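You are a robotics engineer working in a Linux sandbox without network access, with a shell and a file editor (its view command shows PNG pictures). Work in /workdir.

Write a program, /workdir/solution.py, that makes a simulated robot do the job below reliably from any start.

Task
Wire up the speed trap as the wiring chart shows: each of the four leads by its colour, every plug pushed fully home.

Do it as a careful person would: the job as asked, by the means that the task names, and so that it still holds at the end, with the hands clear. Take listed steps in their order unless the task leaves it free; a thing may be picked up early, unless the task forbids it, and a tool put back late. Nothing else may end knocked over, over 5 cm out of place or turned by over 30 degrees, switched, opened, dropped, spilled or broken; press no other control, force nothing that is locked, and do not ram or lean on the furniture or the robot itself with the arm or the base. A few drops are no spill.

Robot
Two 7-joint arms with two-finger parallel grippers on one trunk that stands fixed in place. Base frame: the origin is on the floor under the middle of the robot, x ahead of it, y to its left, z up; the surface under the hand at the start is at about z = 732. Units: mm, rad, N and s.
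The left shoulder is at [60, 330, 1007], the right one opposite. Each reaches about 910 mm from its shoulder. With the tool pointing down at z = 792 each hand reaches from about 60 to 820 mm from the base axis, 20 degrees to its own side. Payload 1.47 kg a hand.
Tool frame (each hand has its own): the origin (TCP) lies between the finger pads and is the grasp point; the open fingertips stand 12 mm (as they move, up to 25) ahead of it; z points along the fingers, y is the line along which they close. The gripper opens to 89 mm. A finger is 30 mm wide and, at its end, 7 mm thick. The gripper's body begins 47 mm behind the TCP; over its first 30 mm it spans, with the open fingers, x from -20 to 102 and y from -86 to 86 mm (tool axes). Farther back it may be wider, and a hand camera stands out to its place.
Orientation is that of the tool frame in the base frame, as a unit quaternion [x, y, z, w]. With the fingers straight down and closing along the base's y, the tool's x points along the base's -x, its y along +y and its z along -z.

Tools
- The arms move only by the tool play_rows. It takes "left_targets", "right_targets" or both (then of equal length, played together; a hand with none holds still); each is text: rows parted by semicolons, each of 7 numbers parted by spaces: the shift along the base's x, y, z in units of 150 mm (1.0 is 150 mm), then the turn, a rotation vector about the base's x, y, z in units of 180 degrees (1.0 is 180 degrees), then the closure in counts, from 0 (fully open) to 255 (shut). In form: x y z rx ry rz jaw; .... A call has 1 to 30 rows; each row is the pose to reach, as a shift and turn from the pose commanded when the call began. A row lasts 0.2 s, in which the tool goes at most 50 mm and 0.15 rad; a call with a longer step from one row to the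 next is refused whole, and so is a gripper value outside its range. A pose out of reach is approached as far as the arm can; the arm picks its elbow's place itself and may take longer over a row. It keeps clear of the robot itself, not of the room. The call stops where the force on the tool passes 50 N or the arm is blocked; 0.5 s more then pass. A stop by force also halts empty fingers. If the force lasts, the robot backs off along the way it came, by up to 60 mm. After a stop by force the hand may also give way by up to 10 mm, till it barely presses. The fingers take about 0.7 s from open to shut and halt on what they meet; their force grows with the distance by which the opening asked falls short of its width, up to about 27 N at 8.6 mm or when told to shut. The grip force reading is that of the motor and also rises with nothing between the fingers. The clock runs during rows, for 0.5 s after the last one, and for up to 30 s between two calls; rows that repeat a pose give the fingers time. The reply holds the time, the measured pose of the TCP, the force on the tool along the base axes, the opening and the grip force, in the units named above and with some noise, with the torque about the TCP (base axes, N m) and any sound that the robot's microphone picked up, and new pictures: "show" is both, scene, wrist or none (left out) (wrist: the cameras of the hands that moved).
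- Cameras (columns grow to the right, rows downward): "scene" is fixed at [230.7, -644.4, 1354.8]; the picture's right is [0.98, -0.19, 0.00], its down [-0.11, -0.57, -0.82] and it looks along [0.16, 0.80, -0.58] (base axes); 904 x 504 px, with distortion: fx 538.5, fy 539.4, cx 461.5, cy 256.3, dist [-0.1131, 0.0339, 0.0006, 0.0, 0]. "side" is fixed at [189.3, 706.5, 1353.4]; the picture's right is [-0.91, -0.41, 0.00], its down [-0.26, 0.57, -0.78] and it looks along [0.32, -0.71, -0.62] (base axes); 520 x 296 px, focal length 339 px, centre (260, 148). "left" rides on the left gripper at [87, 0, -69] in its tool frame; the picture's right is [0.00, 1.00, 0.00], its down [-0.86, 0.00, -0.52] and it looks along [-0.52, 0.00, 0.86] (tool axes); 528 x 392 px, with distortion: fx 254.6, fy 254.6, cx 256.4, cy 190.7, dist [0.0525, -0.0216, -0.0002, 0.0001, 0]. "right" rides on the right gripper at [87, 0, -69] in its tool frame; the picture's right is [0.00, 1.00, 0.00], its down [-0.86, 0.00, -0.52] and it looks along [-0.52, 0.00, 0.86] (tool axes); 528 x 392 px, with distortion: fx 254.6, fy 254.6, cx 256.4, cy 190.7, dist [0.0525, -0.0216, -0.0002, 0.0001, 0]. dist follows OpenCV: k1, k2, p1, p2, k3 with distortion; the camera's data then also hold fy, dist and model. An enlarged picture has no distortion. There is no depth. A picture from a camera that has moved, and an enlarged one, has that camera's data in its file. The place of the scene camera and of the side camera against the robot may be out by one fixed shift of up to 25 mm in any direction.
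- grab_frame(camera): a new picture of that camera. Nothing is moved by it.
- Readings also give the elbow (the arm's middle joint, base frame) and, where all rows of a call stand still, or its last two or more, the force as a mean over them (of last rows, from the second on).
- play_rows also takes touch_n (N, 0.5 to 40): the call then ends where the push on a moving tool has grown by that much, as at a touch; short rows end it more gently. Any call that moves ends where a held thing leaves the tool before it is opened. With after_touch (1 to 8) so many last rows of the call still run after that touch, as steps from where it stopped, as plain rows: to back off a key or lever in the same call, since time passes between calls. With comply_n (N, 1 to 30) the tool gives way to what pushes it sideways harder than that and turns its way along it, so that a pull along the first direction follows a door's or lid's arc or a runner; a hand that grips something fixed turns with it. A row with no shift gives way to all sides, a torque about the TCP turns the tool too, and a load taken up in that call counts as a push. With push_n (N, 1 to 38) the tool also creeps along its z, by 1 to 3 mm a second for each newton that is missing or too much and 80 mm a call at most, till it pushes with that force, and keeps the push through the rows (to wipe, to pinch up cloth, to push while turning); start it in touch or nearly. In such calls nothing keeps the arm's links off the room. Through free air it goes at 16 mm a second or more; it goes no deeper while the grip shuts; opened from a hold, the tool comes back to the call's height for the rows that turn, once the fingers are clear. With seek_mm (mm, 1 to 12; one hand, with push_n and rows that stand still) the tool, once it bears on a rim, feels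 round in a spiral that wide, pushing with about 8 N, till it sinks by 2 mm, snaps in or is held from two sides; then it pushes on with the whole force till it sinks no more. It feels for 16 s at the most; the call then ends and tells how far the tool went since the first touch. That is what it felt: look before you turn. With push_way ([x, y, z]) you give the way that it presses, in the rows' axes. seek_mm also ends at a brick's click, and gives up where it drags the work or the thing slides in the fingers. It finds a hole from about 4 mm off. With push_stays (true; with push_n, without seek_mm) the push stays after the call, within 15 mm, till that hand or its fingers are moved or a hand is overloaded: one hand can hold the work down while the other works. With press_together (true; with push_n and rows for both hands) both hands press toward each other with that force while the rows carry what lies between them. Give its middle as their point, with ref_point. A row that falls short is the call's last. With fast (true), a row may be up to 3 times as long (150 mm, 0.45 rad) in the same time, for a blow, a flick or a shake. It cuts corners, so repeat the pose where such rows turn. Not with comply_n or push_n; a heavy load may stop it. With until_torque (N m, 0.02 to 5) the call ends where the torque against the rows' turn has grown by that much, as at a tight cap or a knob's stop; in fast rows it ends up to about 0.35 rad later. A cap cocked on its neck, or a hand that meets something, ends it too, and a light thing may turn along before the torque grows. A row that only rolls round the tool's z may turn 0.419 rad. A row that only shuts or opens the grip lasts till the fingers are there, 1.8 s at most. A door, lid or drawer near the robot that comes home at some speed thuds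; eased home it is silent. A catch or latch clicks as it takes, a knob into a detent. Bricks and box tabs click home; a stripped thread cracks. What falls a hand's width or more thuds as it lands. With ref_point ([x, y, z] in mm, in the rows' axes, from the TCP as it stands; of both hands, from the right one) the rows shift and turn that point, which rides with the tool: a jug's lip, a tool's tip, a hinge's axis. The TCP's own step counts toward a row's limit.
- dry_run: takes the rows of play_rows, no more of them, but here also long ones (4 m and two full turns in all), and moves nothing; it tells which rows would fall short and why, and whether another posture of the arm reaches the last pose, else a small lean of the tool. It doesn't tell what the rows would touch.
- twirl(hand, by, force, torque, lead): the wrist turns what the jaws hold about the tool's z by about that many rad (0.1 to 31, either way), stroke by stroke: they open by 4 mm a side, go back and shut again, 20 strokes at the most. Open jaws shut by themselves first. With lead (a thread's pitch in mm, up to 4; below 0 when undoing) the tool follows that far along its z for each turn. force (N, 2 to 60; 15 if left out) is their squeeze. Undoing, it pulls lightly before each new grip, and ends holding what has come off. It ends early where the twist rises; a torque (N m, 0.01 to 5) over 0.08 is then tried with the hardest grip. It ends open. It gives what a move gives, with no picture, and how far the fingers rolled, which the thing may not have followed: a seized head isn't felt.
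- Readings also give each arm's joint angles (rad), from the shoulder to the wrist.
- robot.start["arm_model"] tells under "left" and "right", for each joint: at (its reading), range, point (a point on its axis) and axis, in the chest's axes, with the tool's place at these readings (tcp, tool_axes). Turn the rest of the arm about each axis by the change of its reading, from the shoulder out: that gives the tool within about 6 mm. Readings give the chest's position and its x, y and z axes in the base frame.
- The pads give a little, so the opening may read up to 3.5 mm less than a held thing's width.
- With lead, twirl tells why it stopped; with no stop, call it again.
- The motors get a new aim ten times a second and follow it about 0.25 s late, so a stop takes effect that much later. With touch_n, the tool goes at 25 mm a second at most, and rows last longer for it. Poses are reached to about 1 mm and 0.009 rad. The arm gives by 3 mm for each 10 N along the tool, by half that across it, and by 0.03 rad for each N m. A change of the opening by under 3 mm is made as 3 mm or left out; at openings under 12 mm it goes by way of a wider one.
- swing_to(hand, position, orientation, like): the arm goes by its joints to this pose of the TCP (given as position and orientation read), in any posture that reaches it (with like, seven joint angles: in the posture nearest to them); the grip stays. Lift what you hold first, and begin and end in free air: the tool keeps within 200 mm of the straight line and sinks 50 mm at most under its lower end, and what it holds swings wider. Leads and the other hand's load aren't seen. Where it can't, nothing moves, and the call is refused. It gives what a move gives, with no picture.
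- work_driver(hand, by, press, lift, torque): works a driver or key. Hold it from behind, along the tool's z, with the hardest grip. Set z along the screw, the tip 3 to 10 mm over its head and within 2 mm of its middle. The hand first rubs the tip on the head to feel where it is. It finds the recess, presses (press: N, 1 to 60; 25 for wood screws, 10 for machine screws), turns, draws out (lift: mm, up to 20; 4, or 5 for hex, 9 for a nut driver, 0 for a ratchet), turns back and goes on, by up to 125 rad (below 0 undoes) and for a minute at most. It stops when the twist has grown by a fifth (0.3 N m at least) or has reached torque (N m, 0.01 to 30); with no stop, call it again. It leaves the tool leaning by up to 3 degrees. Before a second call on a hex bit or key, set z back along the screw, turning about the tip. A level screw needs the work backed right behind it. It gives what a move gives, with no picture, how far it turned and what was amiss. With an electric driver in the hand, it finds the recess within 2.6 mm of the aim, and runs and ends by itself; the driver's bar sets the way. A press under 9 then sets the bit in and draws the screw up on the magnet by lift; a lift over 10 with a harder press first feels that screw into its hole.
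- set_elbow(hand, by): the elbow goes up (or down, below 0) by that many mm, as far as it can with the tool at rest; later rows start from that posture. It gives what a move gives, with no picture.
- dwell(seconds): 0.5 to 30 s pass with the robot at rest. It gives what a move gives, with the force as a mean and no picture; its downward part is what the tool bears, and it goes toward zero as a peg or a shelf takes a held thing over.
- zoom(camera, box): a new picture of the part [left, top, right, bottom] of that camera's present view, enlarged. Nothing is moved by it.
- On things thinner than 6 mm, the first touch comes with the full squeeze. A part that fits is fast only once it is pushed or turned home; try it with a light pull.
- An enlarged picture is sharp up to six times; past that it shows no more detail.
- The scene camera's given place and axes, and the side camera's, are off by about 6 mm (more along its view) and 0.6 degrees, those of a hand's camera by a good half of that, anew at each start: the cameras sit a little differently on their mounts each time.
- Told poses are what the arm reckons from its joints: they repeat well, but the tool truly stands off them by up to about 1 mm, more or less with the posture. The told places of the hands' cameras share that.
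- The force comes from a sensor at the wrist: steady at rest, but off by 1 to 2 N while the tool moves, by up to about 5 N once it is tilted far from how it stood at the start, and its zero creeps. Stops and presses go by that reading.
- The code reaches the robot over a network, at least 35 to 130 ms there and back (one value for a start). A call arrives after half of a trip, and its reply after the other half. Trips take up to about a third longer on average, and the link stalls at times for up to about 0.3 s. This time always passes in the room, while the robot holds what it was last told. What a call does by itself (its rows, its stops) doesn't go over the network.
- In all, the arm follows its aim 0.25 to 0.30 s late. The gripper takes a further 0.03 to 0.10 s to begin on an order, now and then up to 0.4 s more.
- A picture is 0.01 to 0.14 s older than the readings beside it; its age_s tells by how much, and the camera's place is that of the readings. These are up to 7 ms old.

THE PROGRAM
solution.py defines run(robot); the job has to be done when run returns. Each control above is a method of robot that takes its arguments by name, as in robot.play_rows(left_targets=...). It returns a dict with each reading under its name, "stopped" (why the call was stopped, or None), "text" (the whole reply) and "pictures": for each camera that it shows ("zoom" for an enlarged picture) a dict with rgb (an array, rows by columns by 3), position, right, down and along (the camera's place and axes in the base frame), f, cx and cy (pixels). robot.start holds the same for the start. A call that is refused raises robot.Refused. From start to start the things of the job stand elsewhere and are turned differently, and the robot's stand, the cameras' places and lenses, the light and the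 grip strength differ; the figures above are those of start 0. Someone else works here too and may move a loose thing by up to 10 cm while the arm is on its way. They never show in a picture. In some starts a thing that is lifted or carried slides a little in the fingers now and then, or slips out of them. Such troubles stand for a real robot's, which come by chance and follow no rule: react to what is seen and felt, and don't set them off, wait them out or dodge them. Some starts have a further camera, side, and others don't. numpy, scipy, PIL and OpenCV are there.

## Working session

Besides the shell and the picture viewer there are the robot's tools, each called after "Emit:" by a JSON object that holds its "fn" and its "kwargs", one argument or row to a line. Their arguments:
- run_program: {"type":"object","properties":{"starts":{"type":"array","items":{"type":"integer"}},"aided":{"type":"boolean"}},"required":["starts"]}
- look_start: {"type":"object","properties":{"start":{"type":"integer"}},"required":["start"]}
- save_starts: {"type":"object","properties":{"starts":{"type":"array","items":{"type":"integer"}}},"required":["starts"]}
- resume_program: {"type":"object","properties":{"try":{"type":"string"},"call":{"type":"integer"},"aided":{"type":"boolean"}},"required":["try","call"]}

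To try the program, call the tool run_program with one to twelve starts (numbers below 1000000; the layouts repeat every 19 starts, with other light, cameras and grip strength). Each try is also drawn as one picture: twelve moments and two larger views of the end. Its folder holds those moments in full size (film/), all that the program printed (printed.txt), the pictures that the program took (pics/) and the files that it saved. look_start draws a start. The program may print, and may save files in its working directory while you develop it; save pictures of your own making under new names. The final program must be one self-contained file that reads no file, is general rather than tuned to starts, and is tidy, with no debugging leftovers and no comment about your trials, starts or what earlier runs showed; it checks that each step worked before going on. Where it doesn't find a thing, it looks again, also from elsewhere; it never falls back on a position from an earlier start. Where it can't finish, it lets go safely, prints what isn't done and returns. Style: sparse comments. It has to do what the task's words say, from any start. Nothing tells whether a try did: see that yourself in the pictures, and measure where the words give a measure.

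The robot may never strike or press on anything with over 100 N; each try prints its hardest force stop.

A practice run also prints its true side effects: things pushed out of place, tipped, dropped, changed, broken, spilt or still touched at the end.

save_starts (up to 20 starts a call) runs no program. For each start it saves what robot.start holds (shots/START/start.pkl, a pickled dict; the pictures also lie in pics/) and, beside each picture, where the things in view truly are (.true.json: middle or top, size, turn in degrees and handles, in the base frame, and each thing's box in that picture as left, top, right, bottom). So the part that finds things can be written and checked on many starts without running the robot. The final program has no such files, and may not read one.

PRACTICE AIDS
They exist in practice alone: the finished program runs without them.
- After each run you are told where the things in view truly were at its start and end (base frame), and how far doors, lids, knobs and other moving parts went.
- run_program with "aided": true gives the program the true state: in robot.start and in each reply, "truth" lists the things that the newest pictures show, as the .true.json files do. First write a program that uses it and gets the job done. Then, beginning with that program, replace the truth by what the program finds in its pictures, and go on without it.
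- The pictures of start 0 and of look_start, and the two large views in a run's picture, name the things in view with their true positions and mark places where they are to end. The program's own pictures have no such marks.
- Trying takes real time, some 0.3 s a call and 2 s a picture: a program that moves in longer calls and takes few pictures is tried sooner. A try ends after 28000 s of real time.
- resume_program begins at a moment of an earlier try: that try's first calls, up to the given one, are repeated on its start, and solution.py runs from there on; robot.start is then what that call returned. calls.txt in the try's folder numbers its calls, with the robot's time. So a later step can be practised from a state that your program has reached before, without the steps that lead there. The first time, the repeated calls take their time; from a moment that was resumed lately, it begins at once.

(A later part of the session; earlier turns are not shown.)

```bash
cd /workdir && cat src/d_room.py
```

```text
GRIP_BACK = 23.0  # from the TCP to the held plug's shoulder
GRIP_DEPTH = 19.5  # from the TCP to the held plug's axis
GRIP_OPENING = 20.0
TIPS = 25.0
KEEP_IN = (-255, -5, -465, 200)  # where on the table a lead may be slid to
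SHIFTS = np.array([length * rz(angle)[:, 0] for length in (15, 28, 42, 58, 75, 95, 120)
                   for angle in np.radians(np.arange(0, 360, 15))])
LENGTHS = np.linalg.norm(SHIFTS, axis=1)
NOTHING = np.array([[1e3, 0, 0, 0]])
SHOULDER = np.array([60.0, 330.0])
SPAN = (230.0, 715.0)  # how near to its shoulder and how far from it a hand can work on the table

# A way to move a plug to a better place: lifted, or (with no opening) slid under the shut fingertips.
Shift = namedtuple("Shift", "cost hand at axes opening path")


def gripper_points(opening):
    """Points all over the gripper's outside, in the tool frame."""
    tip, half, knuckle = tips(opening), opening / 2, 53 + 0.38 * opening
    slices = [(t, -16, 16, half + thick) for t, thick in ((0, 7), (11, 7), (13, 13), (29, 13), (45, 15))]
    slices += [(t, -18, 18, np.interp(t, [45, 66], [half + 15, knuckle])) for t in (52, 59, 66)]
    slices += [(73, -20, 35, knuckle), (85, -20, 35, knuckle), (97, -20, 35, 52), (107, -55, 35, 35), (88, 35, 102, 25)]
    return np.vstack([corners(np.linspace(x0, x1, 3), np.linspace(-y, y, 5), [tip - t]) for t, x0, x1, y in slices])


def unit_room(at, axes, opening):
    """The gap between the gripper and the units, for one or many places of the TCP."""
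    points = np.asarray(at)[..., None, None, :] + (gripper_points(opening) @ axes.T)[:, None]
    low, high = np.c_[UNITS[:, [0, 2]], np.full(len(UNITS), -100)], UNITS[:, [1, 3, 4]]
    return box_gap(np.maximum(low - points, points - high)).min((-1, -2))


def box_gap(outside):
    return np.linalg.norm(np.maximum(outside, 0), axis=-1) + np.minimum(outside.max(-1), 0)


def finger_room(at, axes, opening, balls):
    """The gap between balls and fingers that come straight down, for one or many places of the TCP."""
    p = (balls[..., :3] - np.asarray(at)[..., None, :]) @ axes
    above = tips(opening) - p[..., 2]
    outer = opening / 2 + np.interp(above, [11, 13, 45, 66], [7, 13, 15, 53])
    return (box_gap(np.stack([abs(p[..., 0]) - 16, abs(p[..., 1]) - outer, -above], -1)) - balls[..., 3]).min(-1)


def arm_room(hand, at):
    """How far places lie inside the span of a hand."""
    radius = np.linalg.norm(hand.frame.base(at)[..., :2] - SHOULDER * [1, hand.side], axis=-1)
    return np.minimum(radius - SPAN[0], SPAN[1] - radius)


def twist(hand, yaw):
    """A heading as a turn of the hand toward its own side."""
    return (hand.side * yaw + 1.0) % (2 * np.pi) - 1.0


def along_line(hand, way, least):
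    """The upright tool axes that lie along a line, with the hand's twist at least that."""
    return rz(hand.side * ((hand.side * heading(way) - least) % np.pi + least)) @ DOWN


def grip_pose(plug, pitch=0.0):
    """The tool pose that grips a plug from above."""
    axes = rz(heading(plug.way)) @ ry(-pitch) @ DOWN
    return plug.point(-13.0) + axes @ [GRIP_BACK - 13, 0, -GRIP_DEPTH], axes


def press_pose(point, upright):
    """A tool pose whose shut fingertips press on a cable there, or None if the units leave no room."""
    for lean, aside in ((0, 0), (0, -6), (0.1, -6)):
        axes = ry(-lean) @ upright
        at = at_height(point, 3.0) + aside * X - TIPS * axes[:, 2]
        if unit_room(at, axes, 0) > 3:
            return at, axes
    return None


def behind_loop(at, socket, loops):
    """Whether a finished loop stands between places and the socket, so that the cable would hook it."""
    at = np.asarray(at)[..., None, :]
    return ((abs(loops[:, 0] - at[..., 0]) < 8) & ((loops[:, 1] - at[..., 1]) * (loops[:, 1] - socket[1]) < 0)).any(-1)


def inside_bounds(points):
    return ((points[..., 0] > KEEP_IN[0]) & (points[..., 0] < KEEP_IN[1])
            & (points[..., 1] > KEEP_IN[2]) & (points[..., 1] < KEEP_IN[3]))


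class End:
    """A loose plug of a lead, its socket and what is in its way."""

    def __init__(self, lead, k, socket, leads, hands):
        self.lead, self.socket, self.hands = lead, socket, hands
        self.seen = lead.plugs[k] is not None
        self.plug = lead.plugs[k] or lead.guess()
        self.cable = lead.cable_from(k)
        self.hole = HOLES[list(SOCKETS).index(socket)]
        self.at, self.axes = grip_pose(self.plug)
        self.way, self.side = -self.axes[:, 0], self.axes[:, 1]
        self.takers = [h for h in hands if twist(h, heading(self.way)) <= np.pi + 0.05]
        others = [other for other in leads if other is not lead]
        self.near = np.vstack([other.balls() for other in others] + [lead.balls(k), NOTHING])
        self.balls = np.vstack([other.balls() for other in others] + [lead.balls(k, 45), NOTHING])
        self.loops = np.vstack([other.cable for other in others if other.homed == 2 and CABLE[other.colour] < 300]
                               + [NOTHING[:, :3]])
        offset = self.balls[:, :3] - self.plug.shoulder
        crossing = (abs(offset @ self.way + 20) < 32) & (abs(offset @ self.side) < 3 + self.balls[:, 3])
        above = self.balls[:, 2] - self.plug.point(-13.0)[2]
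        self.under, self.over, self.arch = (ndi.maximum_filter1d(crossing & (low < above) & (above <= high), 21)
                                            for low, high in ((-99, 1), (1, 12), (12, 99)))

    def rooms(self, at, balls):
        """The room to spare for taking the plug with the TCP there: to units, reach, other leads and loops."""
        span = np.max([np.minimum(arm_room(h, at), arm_room(h, self.hole) + 60) for h in self.takers], axis=0)
        return np.array([unit_room(at, self.axes, GRIP_OPENING) - 3, 0.7 * span,
                         finger_room(at, self.axes, GRIP_OPENING, balls) - 1.5,
                         np.where(behind_loop(at, self.hole, self.loops), -10, 99)])

    def ready(self):
        return self.seen and self.rooms(self.at, self.near).min() > 0

    def folds(self):
        """Whether plugging this end in first would fold the lead back over itself."""
        inward = np.sign(self.cable[-1, 1] - self.cable[0, 1])
        return not self.lead.homed and inward * (self.hole[1] - self.at[1]) > 150

    def tangent(self, i):
        return unit((self.cable[i - 3] - self.cable[i + 3]) * [1, 1, 0])

    def outlook(self, moved, lifted, urge, cleared=False):
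        """The cost of the plug's place after each of these moves; with urge, bolder moves are cheaper."""
        balls = np.tile(self.balls, (len(moved), 1, 1))
        balls[:, self.over, :3] += np.outer(moved @ self.side, self.side)[:, None]
        if not lifted:
            balls[:, self.under & ~self.over, :3] += moved[:, None]
        balls[..., 3] -= 50 * cleared
        middles = self.plug.point(-13.0) + moved
        return (3 * np.maximum(12 - self.rooms(self.at + moved, balls), 0).sum(0)
                + 1e3 * ~inside_bounds(middles + 24 * self.way) + 0.25 * np.maximum(-190 - middles[:, 0], 0)
                + 0.04 * urge * np.linalg.norm(middles[:, :2] - [-130, self.hole[1]], axis=1)
                + np.maximum(12 * min(urge, 4) - np.linalg.norm(moved, axis=1), 0))

    def tether(self, i, tangent):
        """The shifts of cable point i that neither tug at a homed plug nor push the lead off the table."""
        places, far, along = self.cable[i] + SHIFTS, self.cable[-1], SHIFTS @ tangent
        if self.lead.homed:
            free = np.linalg.norm(places - far, axis=1) < CABLE[self.lead.colour] - 3 * i - 20
        else:
            free = inside_bounds(far + np.outer(0.7 * np.minimum(along, 0) - 45, tangent)) | (along > -8)
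        return free & inside_bounds(places)

    def lifts(self, urge):
        """Ways to take the plug, or the cable near it, and lay it down elsewhere."""
        outlook = self.outlook(SHIFTS, True, urge) + 0.08 * LENGTHS + 12 * self.arch.any()
        holds = [(self.plug.point(-back), self.way, 0, GRIP_OPENING, 4 + 0.2 * abs(back - 15))
                 for back in (-4.0, 4.0, 13.0, 23.0, 32.0) if self.seen]
        holds += [(self.cable[i], self.tangent(i), i, 14.0, 7 + 0.3 * i) for i in (5, 9, 14, 20) if i < len(self.cable) - 4]
        tall = self.balls[(self.balls[:, 2] > 5.5) | (self.balls[:, 3] != CABLE_RADIUS)]
        for point, tangent, i, opening, cost in holds:
            at = at_height(point, max(point[2], RADIUS) + GRIP_DEPTH)
            places = at_height(at, RADIUS + GRIP_DEPTH) + SHIFTS
            for hand in self.hands:
                axes = along_line(hand, tangent, -0.35)
                free = finger_room(at, axes, opening, self.balls)
                perched = i == 0 and finger_room(at, axes, opening, tall) > 1
                if unit_room(at, axes, opening) < 3 or arm_room(hand, at) < 0 or not (free > 1 or perched):
                    continue
                fine = (self.tether(i, tangent) & (unit_room(places, axes, opening) > 4) & (arm_room(hand, places) > 0)
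                        & (finger_room(places, axes, opening, self.balls) > 2))
                costs = outlook + cost + 1e3 * ~fine + (2 * max(4 - free, 0) if free > 1 else 22)
                n = costs.argmin()
                yield Shift(costs[n], hand, at, axes, opening, [places[n] - at])

    def slides(self, urge):
        """Ways to press on the cable with shut fingertips and slide the plug along."""
        low = self.balls[:, 2] < 13
        high = np.vstack([self.balls[~low], NOTHING])
        for i in (4, 7, 11, 15, 20, 26, 33, 41, 50, 60, 72):
            if i > len(self.cable) - 5 or self.cable[i, 2] > 24:
                continue
            tangent = self.tangent(i)
            along, across = SHIFTS @ tangent, SHIFTS @ np.cross(UP, tangent)
            slack = ramp(i, 15, 40)
            forward = np.minimum(along, 0) + np.maximum(along, 0) * (1 - slack) - (np.hypot(across, 70) - 70) * slack
            sideways = across * np.interp(i, [8, 25, 45], [1.0, 0.7, 0])
            moved = np.outer(forward, self.way) + np.outer(sideways, self.side)

            # What the plug sweeps sideways is shoved on a little further and left there.
            swept = self.plug.point(-13.0) + moved[:, None] * np.linspace(0.15, 1, 8)[:, None]
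            offset = self.balls[:, :3] - swept[:, :, None]
            shoved = ((abs(offset @ self.way + 6) < 24) & (abs(offset @ self.side) < 6 + self.balls[:, 3])).any(1)
            movable = low & ~self.under & ~self.over
            shoved &= movable & (abs(sideways) > 10)[:, None]
            costs = (self.outlook(moved, False, urge, ndi.maximum_filter1d(shoved, 13, axis=1) & movable)
                     + 0.12 * LENGTHS + 0.15 * i + 0.1 * np.maximum(along, 0) + 20 * shoved.any(1)
                     + 1e3 * ~self.tether(i, tangent))
            for hand in self.hands:
                for extra, line in ((0, X), (2, np.cross(UP, tangent)), (5, tangent)):
                    pose = press_pose(self.cable[i], along_line(hand, line, -0.8))
                    if pose is None or finger_room(*pose, 0, high) < 1:
                        continue
                    at, axes = pose
                    extra += 4 * np.clip(3 - finger_room(at, axes, 0, self.balls), 0, 8)
                    for n in np.argsort(costs)[:12]:
                        path = [SHIFTS[n] + 25 * np.sign(sideways[n]) * self.side] * int(shoved[n].any()) + [SHIFTS[n]]
                        places = at + np.vstack([np.outer(np.linspace(0, 1, 12), p) for p in path])
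                        if (inside_bounds(places[11]) and arm_room(hand, places).min() > 0
                                and unit_room(places, axes, 0).min() > 3 and finger_room(places, axes, 0, high).min() > -3):
                            yield Shift(costs[n] + extra, hand, at, axes, 0, path)
                            break
```

```bash
cd /workdir && cat src/e_bench.py src/dbg.py; cat sm.py film.py t5.py mk.sh
```

```text
WIRING = {"black": ("battery OUT", "timer POWER"), "red": ("timer COIL", "trap COIL"),
          "yellow": ("timer START", "trap GATE A"), "blue": ("timer STOP", "trap GATE B")}
COLOUR_OF = {socket: colour for colour, pair in WIRING.items() for socket in pair}
# From the short loops outward, so that few plugs end up under a finished lead.
STAGE = {"battery OUT": 0, "timer POWER": 0, "trap COIL": 1, "timer COIL": 1,
         "trap GATE A": 2, "trap GATE B": 2, "timer STOP": 3, "timer START": 3}
HOVER = 165.0  # TCP height at which the fingers clear the units
CARRY = 85.0
HELD = np.array([GRIP_BACK, 0, -GRIP_DEPTH])  # from the TCP to the shoulder of a plug held toward its socket
PARKED = (0.2, -0.77, -0.43, 2.47, -0.3, 1.4, -2.8)  # joint angles with the elbow up and room to turn either way


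class Blocked(Trouble):
    """A plug can't be taken where it lies."""


def camera_pose(place, target, row):
    """The tool pose whose camera stands at place and has the target in that row of its picture."""
    sight = target - place
    axes = (rx(np.arctan2(sight[1], np.hypot(sight[0], sight[2])))
            @ ry(0.544 + np.arctan((row - 191) / 255) - np.arctan2(sight[0], -sight[2])) @ DOWN)
    return aim(target, np.linalg.norm(sight), axes, row)


def in_socket(socket):
    return Plug(COLOUR_OF[socket], [0, SOCKETS[socket], SOCKET_HEIGHT], X, 1.0)


def pin_showing(seen, socket):
    """How far a plug stands out of its socket, by the step at the back of its body; None if there is no plug."""
    plug = in_socket(socket)
    stations = np.array([(-BODY + s, y) for s in (1.2, 3, -1.2, -3) for y in (-5, 5)]
                        + [(-BODY + s, y) for s in (4, 9) for y in (-4.8, 4.8, -7.3, 7.3)])
    weights = np.r_[[1 / 4] * 4, [-1 / 4] * 4, [1 / 4, 1 / 4, -1 / 4, -1 / 4] * 2]
    out, aside = (a.ravel() for a in np.meshgrid(np.arange(-2, 15, 0.25), np.arange(-3.5, 3.6, 0.5)))
    shoulders = plug.shoulder + np.c_[-out, aside, 0 * out]
    scores = seen.mean(plug.colour, shoulders, np.tile(X, (len(out), 1)), stations) @ weights
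    edge = scores > 0.97 * scores.max()
    dbg("  seat", socket, [round(out[edge].mean(), 1), round(aside[edge].mean(), 1)], round(scores.max(), 2)) if edge.any() else 0  #DBG
    return out[edge].mean() if scores.max() > 0.3 else None


class Bench:
    """The two hands and what is known of the leads."""

    def __init__(self, robot):
        self.robot = robot
        self.hands = [Hand(robot, "left"), Hand(robot, "right")]
        self.leads = {}
        self.home = set()
        self.blocked = set()
        self.setbacks = dict.fromkeys(STAGE, 0)
        self.shifted = {socket: [] for socket in STAGE}
        self.put_back = None

    def park(self, *hands):
        """Takes hands up and aside, and undoes the drift of their elbows."""
        poses = {h: (h.frame.local([320, h.side * 440, 1020]), h.frame.axes.T @ rz(0.4 * h.side) @ DOWN)
                 for h in hands or self.hands}
        away = {h: pose for h, pose in poses.items() if np.linalg.norm(pose[0] - h.at) > 10}
        if away:
            move(away)
        for hand, pose in poses.items():
            if abs(hand.joints - PARKED).max() > 0.5:
                hand.swing(*pose, PARKED)

    def approach(self, hand, at, axes, opening):
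        while angle_between(axes, hand.axes) > 2.4:
            hand.go(axes=rz(1.5 * hand.side) @ hand.axes)
        hand.reach(at, axes, hold=1, opening=opening)

    def find_units(self):
        rough = rough_panel([View(h.lens) for h in self.hands])
        for hand, other in (self.hands, self.hands[::-1]):
            self.park(other)
            calibrate(hand, rough)
        self.survey()
        for hand in self.hands:
            self.park()
            self.feel_table(hand)

    def feel_table(self, hand):
        """Touches the table where it is bare, to tie the camera's heights to the fingertips."""
        places = corners(np.arange(-220, -70, 10), np.arange(-330, 160, 10), [TIPS])
        balls = np.vstack([lead.balls() for lead in self.leads.values()] + [NOTHING])
        room = np.min([finger_room(places, DOWN, GRIP_OPENING, balls), arm_room(hand, places)], axis=0)
        at = places[np.argmax(np.minimum(room, 25) - 0.01 * abs(places[:, 1] + 80 - 110 * hand.side))]
        self.approach(hand, at + 80 * UP, DOWN, GRIP_OPENING)
        hand.reach(at + 14 * UP, DOWN, step=25, hold=1)
        touched = hand.go(at - 8 * UP, DOWN, step=2, touch_n=2.5)["stopped"]
        floor = hand.frame.base(hand.at)[2] - TIPS - 0.2
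        dbg("FELT", hand.name, np.round(at), round(hand.at[2] - TIPS, 1), round(floor, 1))  #DBG
        hand.go(at + 175 * UP)
        if touched and abs(floor - hand.frame.origin[2]) < 6:
            fit_hand(hand, hand.frame, hand.fix, floor)

    def survey(self):
        """Finds all leads anew."""
        views = []
        for back, aside in ((290, 10), (150, 90), (60, -20)):
            goals = {}
            for hand in self.hands:
                y = -150 + hand.side * 150
                goals[hand] = camera_pose(np.array([-back, y + hand.side * aside, 345]), np.array([-140, y, 0]), 120)
            move(goals, hold=2, opening=89)
            views += [hand.zoom([76, 0, 436, 270]) for hand in self.hands]
        dbg_save("survey", views=dbg_views(views), home=self.home, frames=[vars(h.frame) for h in self.hands])  #DBG
        seen = Seen(views, np.array([-140, -150, 0]))
        for socket in list(self.home):
            plug = in_socket(socket)
            if seen.likeness(plug.colour, plug.shoulder[None], X[None])[0] < 0.15:
                dbg("TROUBLE not home any more", socket)  #DBG
                self.home.remove(socket)
        volume = seen.volume()
        leads = {c: find_lead(seen, volume[..., k], c, [in_socket(s) for s in WIRING[c] if s in self.home])
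                 for k, c in enumerate(COLOURS)}
        self.leads = {c: lead for c, lead in leads.items() if lead}
        dbg_leads(self, seen)  #DBG

    def end_for(self, socket):
        """The loose end that is to go into a socket, or None if its lead isn't seen."""
        lead = self.leads.get(COLOUR_OF[socket])
        if lead is None:
            return None
        side = 1 if WIRING[lead.colour][0] == socket else -1
        k = 1 if lead.homed else int(side * (lead.cable[-1, 1] - lead.cable[0, 1]) > 0)
        return End(lead, k, socket, self.leads.values(), self.hands)

    def hand_for(self, end):
        """A hand that can take the plug to its socket, or None."""
        over = at_height(end.at, HOVER)
        for hand in sorted(end.takers, key=lambda h: -twist(h, heading(end.way))):
            halfway = rz(hand.side * twist(hand, heading(end.way)) / 2) @ DOWN
            poses = [(over, halfway), (over, end.axes), (end.at, end.axes), (end.hole - HELD, DOWN)]
            if arm_room(hand, end.at) > 0 and hand.can_reach(poses):
                return hand
        return None

    def close_look(self, hand, end):
        """The plug, measured again from close by; the hand ends over it."""
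        middle = end.plug.point(-13.0)
        side = end.side * (1 if end.side[:2] @ (np.array([-120, -100]) - middle[:2]) > 0 else -1)
        self.approach(hand, at_height(end.at, HOVER) + 75 * side, end.axes, GRIP_OPENING)
        views = [hand.zoom_on(middle, 3.5)]
        hand.reach(at_height(end.at, max(CARRY, end.at[2] + 45)), end.axes, hold=2)
        views.append(hand.zoom_on(middle, 3))
        dbg_save("close", views=dbg_views(views), plug=vars(end.plug))  #DBG
        seen = Seen(views, middle)
        colour = end.plug.colour
        plug = seen.search(colour, middle, 4, heading(end.way) + np.radians(np.arange(-9, 10, 3)), step=1)
        plug = seen.settle(plug, level=RADIUS if middle[2] < 9 else None)
        dbg("  close", np.round(plug.point(-13.0) - middle, 1), np.round(plug.point(-13.0), 1), np.round(plug.way, 2), round(plug.score, 2))  #DBG
        if plug.score < (0.45 if colour == "black" else 0.7):
            raise Trouble(f"the {colour} plug isn't where it was")
        return plug

    def grasp(self, hand, at, axes, slack):
        """Comes down to a grip, no more than slack short of it, and shuts the fingers."""
        lying = at[2] < TIPS + 3.5
        hand.reach(at + 14 * UP, axes, step=25, hold=1)
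        hand.go(at_height(at, TIPS - 3) if lying else at, axes, step=2, touch_n=2.5)
        dbg("  touch", round(hand.at[2] - TIPS, 1), np.round(hand.at - at, 1))  #DBG
        if hand.at[2] > max(at[2], TIPS + 0.5) + slack:
            raise Blocked("something lies under the fingers")
        if lying:
            hand.go(hand.at + 0.5 * UP)
        self.put_back = hand.at, hand.axes
        hand.go(hold=3, opening=0)

    def pick(self, hand, end):
        plug = self.close_look(hand, end)
        pitch = np.arcsin(plug.way[2])
        at, axes = grip_pose(plug, pitch if abs(pitch) > 0.13 else 0.0)
        if unit_room(at, axes, GRIP_OPENING) < 2:
            raise Blocked("the plug is too near the units")
        self.grasp(hand, at, axes, 2.0)
        if hand.opening > 13:
            raise Blocked("the fingers caught more than the plug")
        self.check_grip(hand)

    def check_grip(self, hand):
        if not 10.5 < hand.opening < 13.5:
            raise Trouble("the plug isn't between the fingers")

    def carry(self, hand, at, axes, step=20, hold=0):
        hand.go(at, axes, step=step, spin=0.1, hold=hold)
        self.check_grip(hand)
        hand.expect(at, axes)

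    def push(self, hand, seated, force, **options):
        """Presses the held plug toward its socket; tells whether it snapped in."""
        reply = hand.go(hand.at + (hand.axes @ DOWN - np.eye(3)) @ HELD, DOWN, hold=9, push_n=force,
                        push_way=hand.frame.axes[:, 0].tolist(), **options)
        dbg("  pushed", np.round(hand.at - seated, 1), round(angle_between(hand.axes, DOWN), 2), "snap" if "snap" in reply["text"].replace("snaps", "") else "")  #DBG
        return any("snap" in line for line in reply["text"].splitlines() if line.startswith("heard"))

    def insert(self, hand, socket):
        colour = COLOUR_OF[socket]
        seated = hand.sockets[socket] - HELD
        before = seated - (PIN[colour] + 6) * X
        self.carry(hand, at_height(hand.at, CARRY), hand.axes)
        self.carry(hand, at_height(before - 15 * X, CARRY), DOWN)
        self.carry(hand, before, DOWN, step=10, hold=2)
        view = hand.zoom_on(before + HELD - 6 * X, 4)  #DBG
        dbg_save("held", views=dbg_views([view]), pose=(hand.at, hand.axes), colour=colour)  #DBG
        hand.go(seated + X, DOWN, step=1.5, touch_n=3)
        dbg("  contact", np.round(hand.at - seated, 1))  #DBG
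        if not (self.push(hand, seated, 10, seek_mm=4) or self.push(hand, seated, 19) or self.push(hand, seated, 26)):
            hand.go(at_height([before[0], hand.at[1]], hand.at[2]), step=4)
            raise Trouble("the plug didn't go home")
        self.home.add(socket)
        hand.go(hold=2, opening=GRIP_OPENING)
        hand.go(hand.at + 30 * UP - X, step=10)

    def let_go(self, hand):
        """Lays down what the hand holds, and lifts the hand clear."""
        if hand.jaw == counts(0) and hand.opening > 0.8:
            at, axes = self.put_back
            if np.linalg.norm(hand.at - at) > 10:
                hand.go(at_height(hand.at, CARRY), step=20)
                hand.go(at_height(at, CARRY), axes, step=20, spin=0.1)
                hand.go(at + 25 * UP, axes, step=20)
                hand.go(at, axes, step=3, touch_n=3)
            hand.go(hold=2, opening=max(hand.opening + 8, 14))
            hand.go(hand.at + 25 * UP, step=12)
        hand.go(at_height(hand.at, max(hand.at[2], 200)), step=30)

    def plug_in(self, hand, end):
        try:
            self.pick(hand, end)
            self.insert(hand, end.socket)
        finally:
            self.let_go(hand)

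    def free(self, end):
        """Moves a plug to a place where it can be gripped."""
        tried = self.shifted[end.socket]
        urge = self.setbacks[end.socket] + max(len(tried) - 1, 0)

        def cost(new):
            alike = [old for old in tried[-3:] if bool(old.opening) == bool(new.opening)]
            return new.cost + sum(5 + 12 * (np.linalg.norm(old.at - new.at) < 12) for old in alike)

        for shift in sorted([*end.lifts(urge), *end.slides(urge)], key=cost)[:12]:
            places = [at_height(shift.at, HOVER), shift.at] + [shift.at + step for step in shift.path]
            if shift.cost < 1e3 and shift.hand.can_reach([(place, shift.axes) for place in places]):
                dbg("LIFT" if shift.opening else "SLIDE", end.socket, shift.hand.name, round(shift.cost), shift.opening, np.round(shift.at), np.round(shift.path).tolist())  #DBG
                tried.append(shift)
                self.blocked.discard(end.socket)
                self.approach(shift.hand, places[0], shift.axes, shift.opening)
                return self.lift(shift) if shift.opening else self.drag(shift)
        raise Trouble(f"there is no way to free the {end.plug.colour} plug")

    def lift(self, shift):
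        hand = shift.hand
        try:
            self.grasp(hand, shift.at, shift.axes, 4.5)
            dbg("  held", hand.opening, 0)  #DBG
            if not 0.8 < hand.opening < shift.opening - 6.5:
                raise Trouble("the fingers didn't close on the lead")
            self.put_back = shift.at + shift.path[0], shift.axes
        finally:
            self.let_go(hand)

    def drag(self, shift):
        hand, at, axes = shift.hand, shift.at, shift.axes
        try:
            hand.reach(at + 22 * UP, axes, step=30, hold=1)
            hand.go(at - 6 * UP, axes, step=2.5, touch_n=2.5)
            dbg("  touch", round(hand.at[2] - at[2], 1))  #DBG
            if hand.at[2] > at[2] + 6:
                raise Trouble("the fingertips didn't land on the cable")
            for step in shift.path:
                hand.go(at_height(at + step, hand.at[2]), axes, step=5, push_n=4, hold=1)
        finally:
            hand.go(hand.at + 25 * UP, step=12)
            hand.go(at_height(hand.at, 200))

    def choose(self):
        """The next end to see to, and the hand that can plug it in (None if it has to be freed first)."""
        effort = {s: self.setbacks[s] + len(self.shifted[s]) for s in STAGE if s not in self.home}
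        ends = [end for end in map(self.end_for, effort) if end]
        if not ends:
            raise Trouble("no loose lead is seen")
        rank = {end: STAGE[end.socket] + effort[end.socket] // 5 + 0.5 * end.folds() for end in ends}
        ends = sorted((e for e in ends if rank[e] == min(rank.values())), key=lambda e: effort[e.socket])
        for end in ends:
            dbg("  room", end.socket, np.round(end.rooms(end.at, end.near)), end.socket in self.blocked)  #DBG
            if end.ready() and end.socket not in self.blocked:
                hand = self.hand_for(end)
                if hand:
                    return end, hand
                self.setbacks[end.socket] += 1
        return ends[0], None

    def step(self):
        """Plugs one end in, or makes room for that."""
        self.park()
        end, hand = self.choose()
        try:
            if hand:
                dbg("PLUG", end.socket, hand.name)  #DBG
                self.plug_in(hand, end)
            else:
                self.free(end)
        except Trouble as trouble:
            self.setbacks[end.socket] += 1
            if hand and (isinstance(trouble, Blocked) or self.setbacks[end.socket] % 2 == 0):
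                self.blocked.add(end.socket)
            raise

    def gaps(self):
        """How far each plug stands out of its socket, as seen from above."""
        gaps = {}
        for hand, groups in zip(self.hands, (((158, 84), (0, -42)), ((-240, -320), (-84, -165)))):
            self.park()
            for group in groups:
                hand.reach(np.array([45, np.mean(group), 185]), DOWN, hold=2, opening=89)
                for socket in (s for s in STAGE if SOCKETS[s] in group):
                    back = in_socket(socket).point(-BODY)
                    view = hand.zoom_on(back, 4)
                    dbg_save("seat", views=dbg_views([view]), socket=socket)  #DBG
                    gaps[socket] = pin_showing(Seen([view], back), socket)
        self.park()
        return gaps


def run(robot):
    bench = Bench(robot)
    bench.find_units()
    for _ in range(28):
        if len(bench.home) == len(STAGE):
            break
        bench.survey()
        try:
            bench.step()
        except Trouble as trouble:
            dbg("TROUBLE", trouble)  #DBG
            pass
    bench.gaps()
    print(sorted(set(STAGE) - bench.home))


import pickle, time  #DBG
def dbg(*a):  #DBG
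    print(*a, file=open("log.txt", "a"))  #DBG
def dbg_move(h, goal, o):  #DBG
    dbg("   ", h.name[0], np.round(goal[0], 1), "off", np.round(h.at - goal[0], 1), round(angle_between(goal[1], h.axes), 3), "w", h.opening, h.squeeze, "F", h.force, "j7", h.joints[6], (o["stopped"] or "")[:110], "t", o["clock"], [l for l in o["text"].split("\n") if not l.startswith(("left", "right", "chest", "clock", "stop"))] or "")  #DBG
_N = [0]  #DBG
def dbg_save(tag, **data):  #DBG
    _N[0] += 1  #DBG
    pickle.dump(data, open(f"d{_N[0]:03d}_{tag}.pkl", "wb"))  #DBG
    dbg(f"saved d{_N[0]:03d}_{tag}")  #DBG
def dbg_views(views):  #DBG
    return [dict(vars(v)) for v in views]  #DBG
def dbg_leads(b, seen):  #DBG
    for c, l in b.leads.items():  #DBG
        dbg("  ", c, round(float(l.score), 1), len(l.cable) * 3, *[p and (("HOME", round(float(seen.likeness(c, p.shoulder[None], p.way[None])[0]), 2)) if k < l.homed else (np.round(p.point(-14.0)).astype(int).tolist(), round(np.degrees(heading(p.way))), round(p.score, 2))) for k, p in enumerate(l.plugs)])  #DBG
    pickle.dump({c: (l.cable, [p and vars(p) for p in l.plugs], l.homed) for c, l in b.leads.items()}, open(f"d{_N[0]:03d}_leads.pkl", "wb"))  #DBG
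import sys,re
# compact log: python3 sm.py runs/NNN_startS ... 
for run in sys.argv[1:]:
    print('==',run); line=''
    for l in open(run+'/log.txt'):
        l=re.sub(r'\s+',' ',l.replace('np.float64','').rstrip()) if not l.startswith('    ') else ''
        m=re.match(r'saved d(\d+)_(survey|seats)',l)
        if m:
            if line: print(line)
            line=str(int(m.group(1)))+' '
        elif re.match(r'(PLUG|SLIDE|LIFT|TROUBLE|RESEAT|FELT)',l): line+=l.replace('timer ','').replace('battery ','').replace('.0,',',').replace(', 0.0]',']').replace('. ',' ')+' ;'
        elif l.startswith(' close'): line+=' z'+l.split(']')[1].split()[-1]+' s'+l.split()[-1]
        elif l.startswith(' touch'): line+=' t'+l.split()[1]
        elif l.startswith((' contact',' pushed',' held')): line+=' '+l[1]+l.split(' ',2)[2][:60]
        elif l.startswith(' seat'): line+=' '+l.split('[')[1].replace(']',' |').replace('(','').replace(')','')+';'
    print(line)
exec(open('dev.py').read())
import os
run=sys.argv[1]; sel=sys.argv[2:]
ims=[]
for f in sorted(glob.glob(run+'/d*_survey.pkl')):
    n=os.path.basename(f)[:4]
    if sel and str(int(n[1:])) not in sel: continue
    d=load(f); im=top(d['views']).copy()
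    try:
        for c,(cable,plugs,homed) in pickle.load(open(f.replace('survey','leads'),'rb')).items():
            v=d['views'][4:6]
            for p in cable[::2]:
                w=v[0] if p[1]>-150 else v[1]; q=w.at+(p-w.at)*(w.at[2]-4)/(w.at[2]-p[2])
                cv2.circle(im,toppx(q),0,RGB[c],-1)
            for p in plugs[homed:]:
                if p: cv2.circle(im,toppx(p['shoulder']),3,RGB[c],1)
    except FileNotFoundError: pass
    cv2.putText(im,n,(540,20),0,.5,(255,255,255),1); ims.append(im)
mont(ims,3,'v/a.png')
# python3 t5.py run:survey[,survey] ...   -> leads and best shifts for the open sockets of the first stage
exec(open('dev.py').read())
from multiprocessing import Pool
import lay
class H: 
    def __init__(s,side,frame): s.side,s.frame,s.name=side,frame,'lr'[side<0]
def one(job):
    run,n=job; s=int(run.split('start')[1])%19
    d=load(f'runs/{run}/d{n:03d}_survey.pkl'); seen,V,L=leads_of(d); im=top(d['views']).copy()
    F=Frame([lay.FACE[s],lay.SY[s],732])
    b=Bench.__new__(Bench); b.leads={c:l for c,l in L.items() if l}; b.hands=[H(1,F),H(-1,F)]; out=f'{run[4:]}:{n} '
    for c,l in b.leads.items():
        for p in l.cable[::2]: cv2.circle(im,toppx(p),0,RGB[c],-1)
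        for p in l.plugs[l.homed:]:
            if p: cv2.circle(im,toppx(p.shoulder),3,RGB[c],1)
            else: out+=f'{c} None; '
    todo=[x for x in STAGE if x not in d['home']]
    for sock in [x for x in todo if STAGE[x]<=STAGE[todo[0]]+int(os.environ.get('MORE',0))]:
        e=b.end_for(sock)
        if e and not e.ready():
            t=time.time(); o=sorted([*e.lifts(0),*e.slides(0)],key=lambda o:o.cost); out+=f'{sock} {np.round(e.rooms(e.at,e.near))} '
            if o:
                o=o[0]; out+=f'({o.hand.name} {o.opening} c{o.cost:.0f} {time.time()-t:.1f}s) '; p=o.at
                cv2.circle(im,toppx(o.at),4,RGB[e.plug.colour],-1 if o.opening else 1)
                for sh in o.path: cv2.arrowedLine(im,toppx(p),toppx(o.at+sh),RGB[e.plug.colour],1); p=o.at+sh
            else: out+='(none) '
    cv2.putText(im,f'{run[9:]}:{n}',(520,215),0,.5,(255,255,255),1)
    print(out,flush=True); return im
import os
if __name__=='__main__':
    cv2.setNumThreads(1)
    jobs=[(a.split(':')[0],int(n)) for a in sys.argv[1:] for n in a.split(':')[1].split(',')]
    with Pool(2) as p: ims=p.map(one,jobs)
    mont(ims,3,'v/a.png')
#!/bin/bash
cd /workdir; cat src/[a-z]_*.py src/dbg.py $1 > solution.py; python3 -m py_compile solution.py
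```

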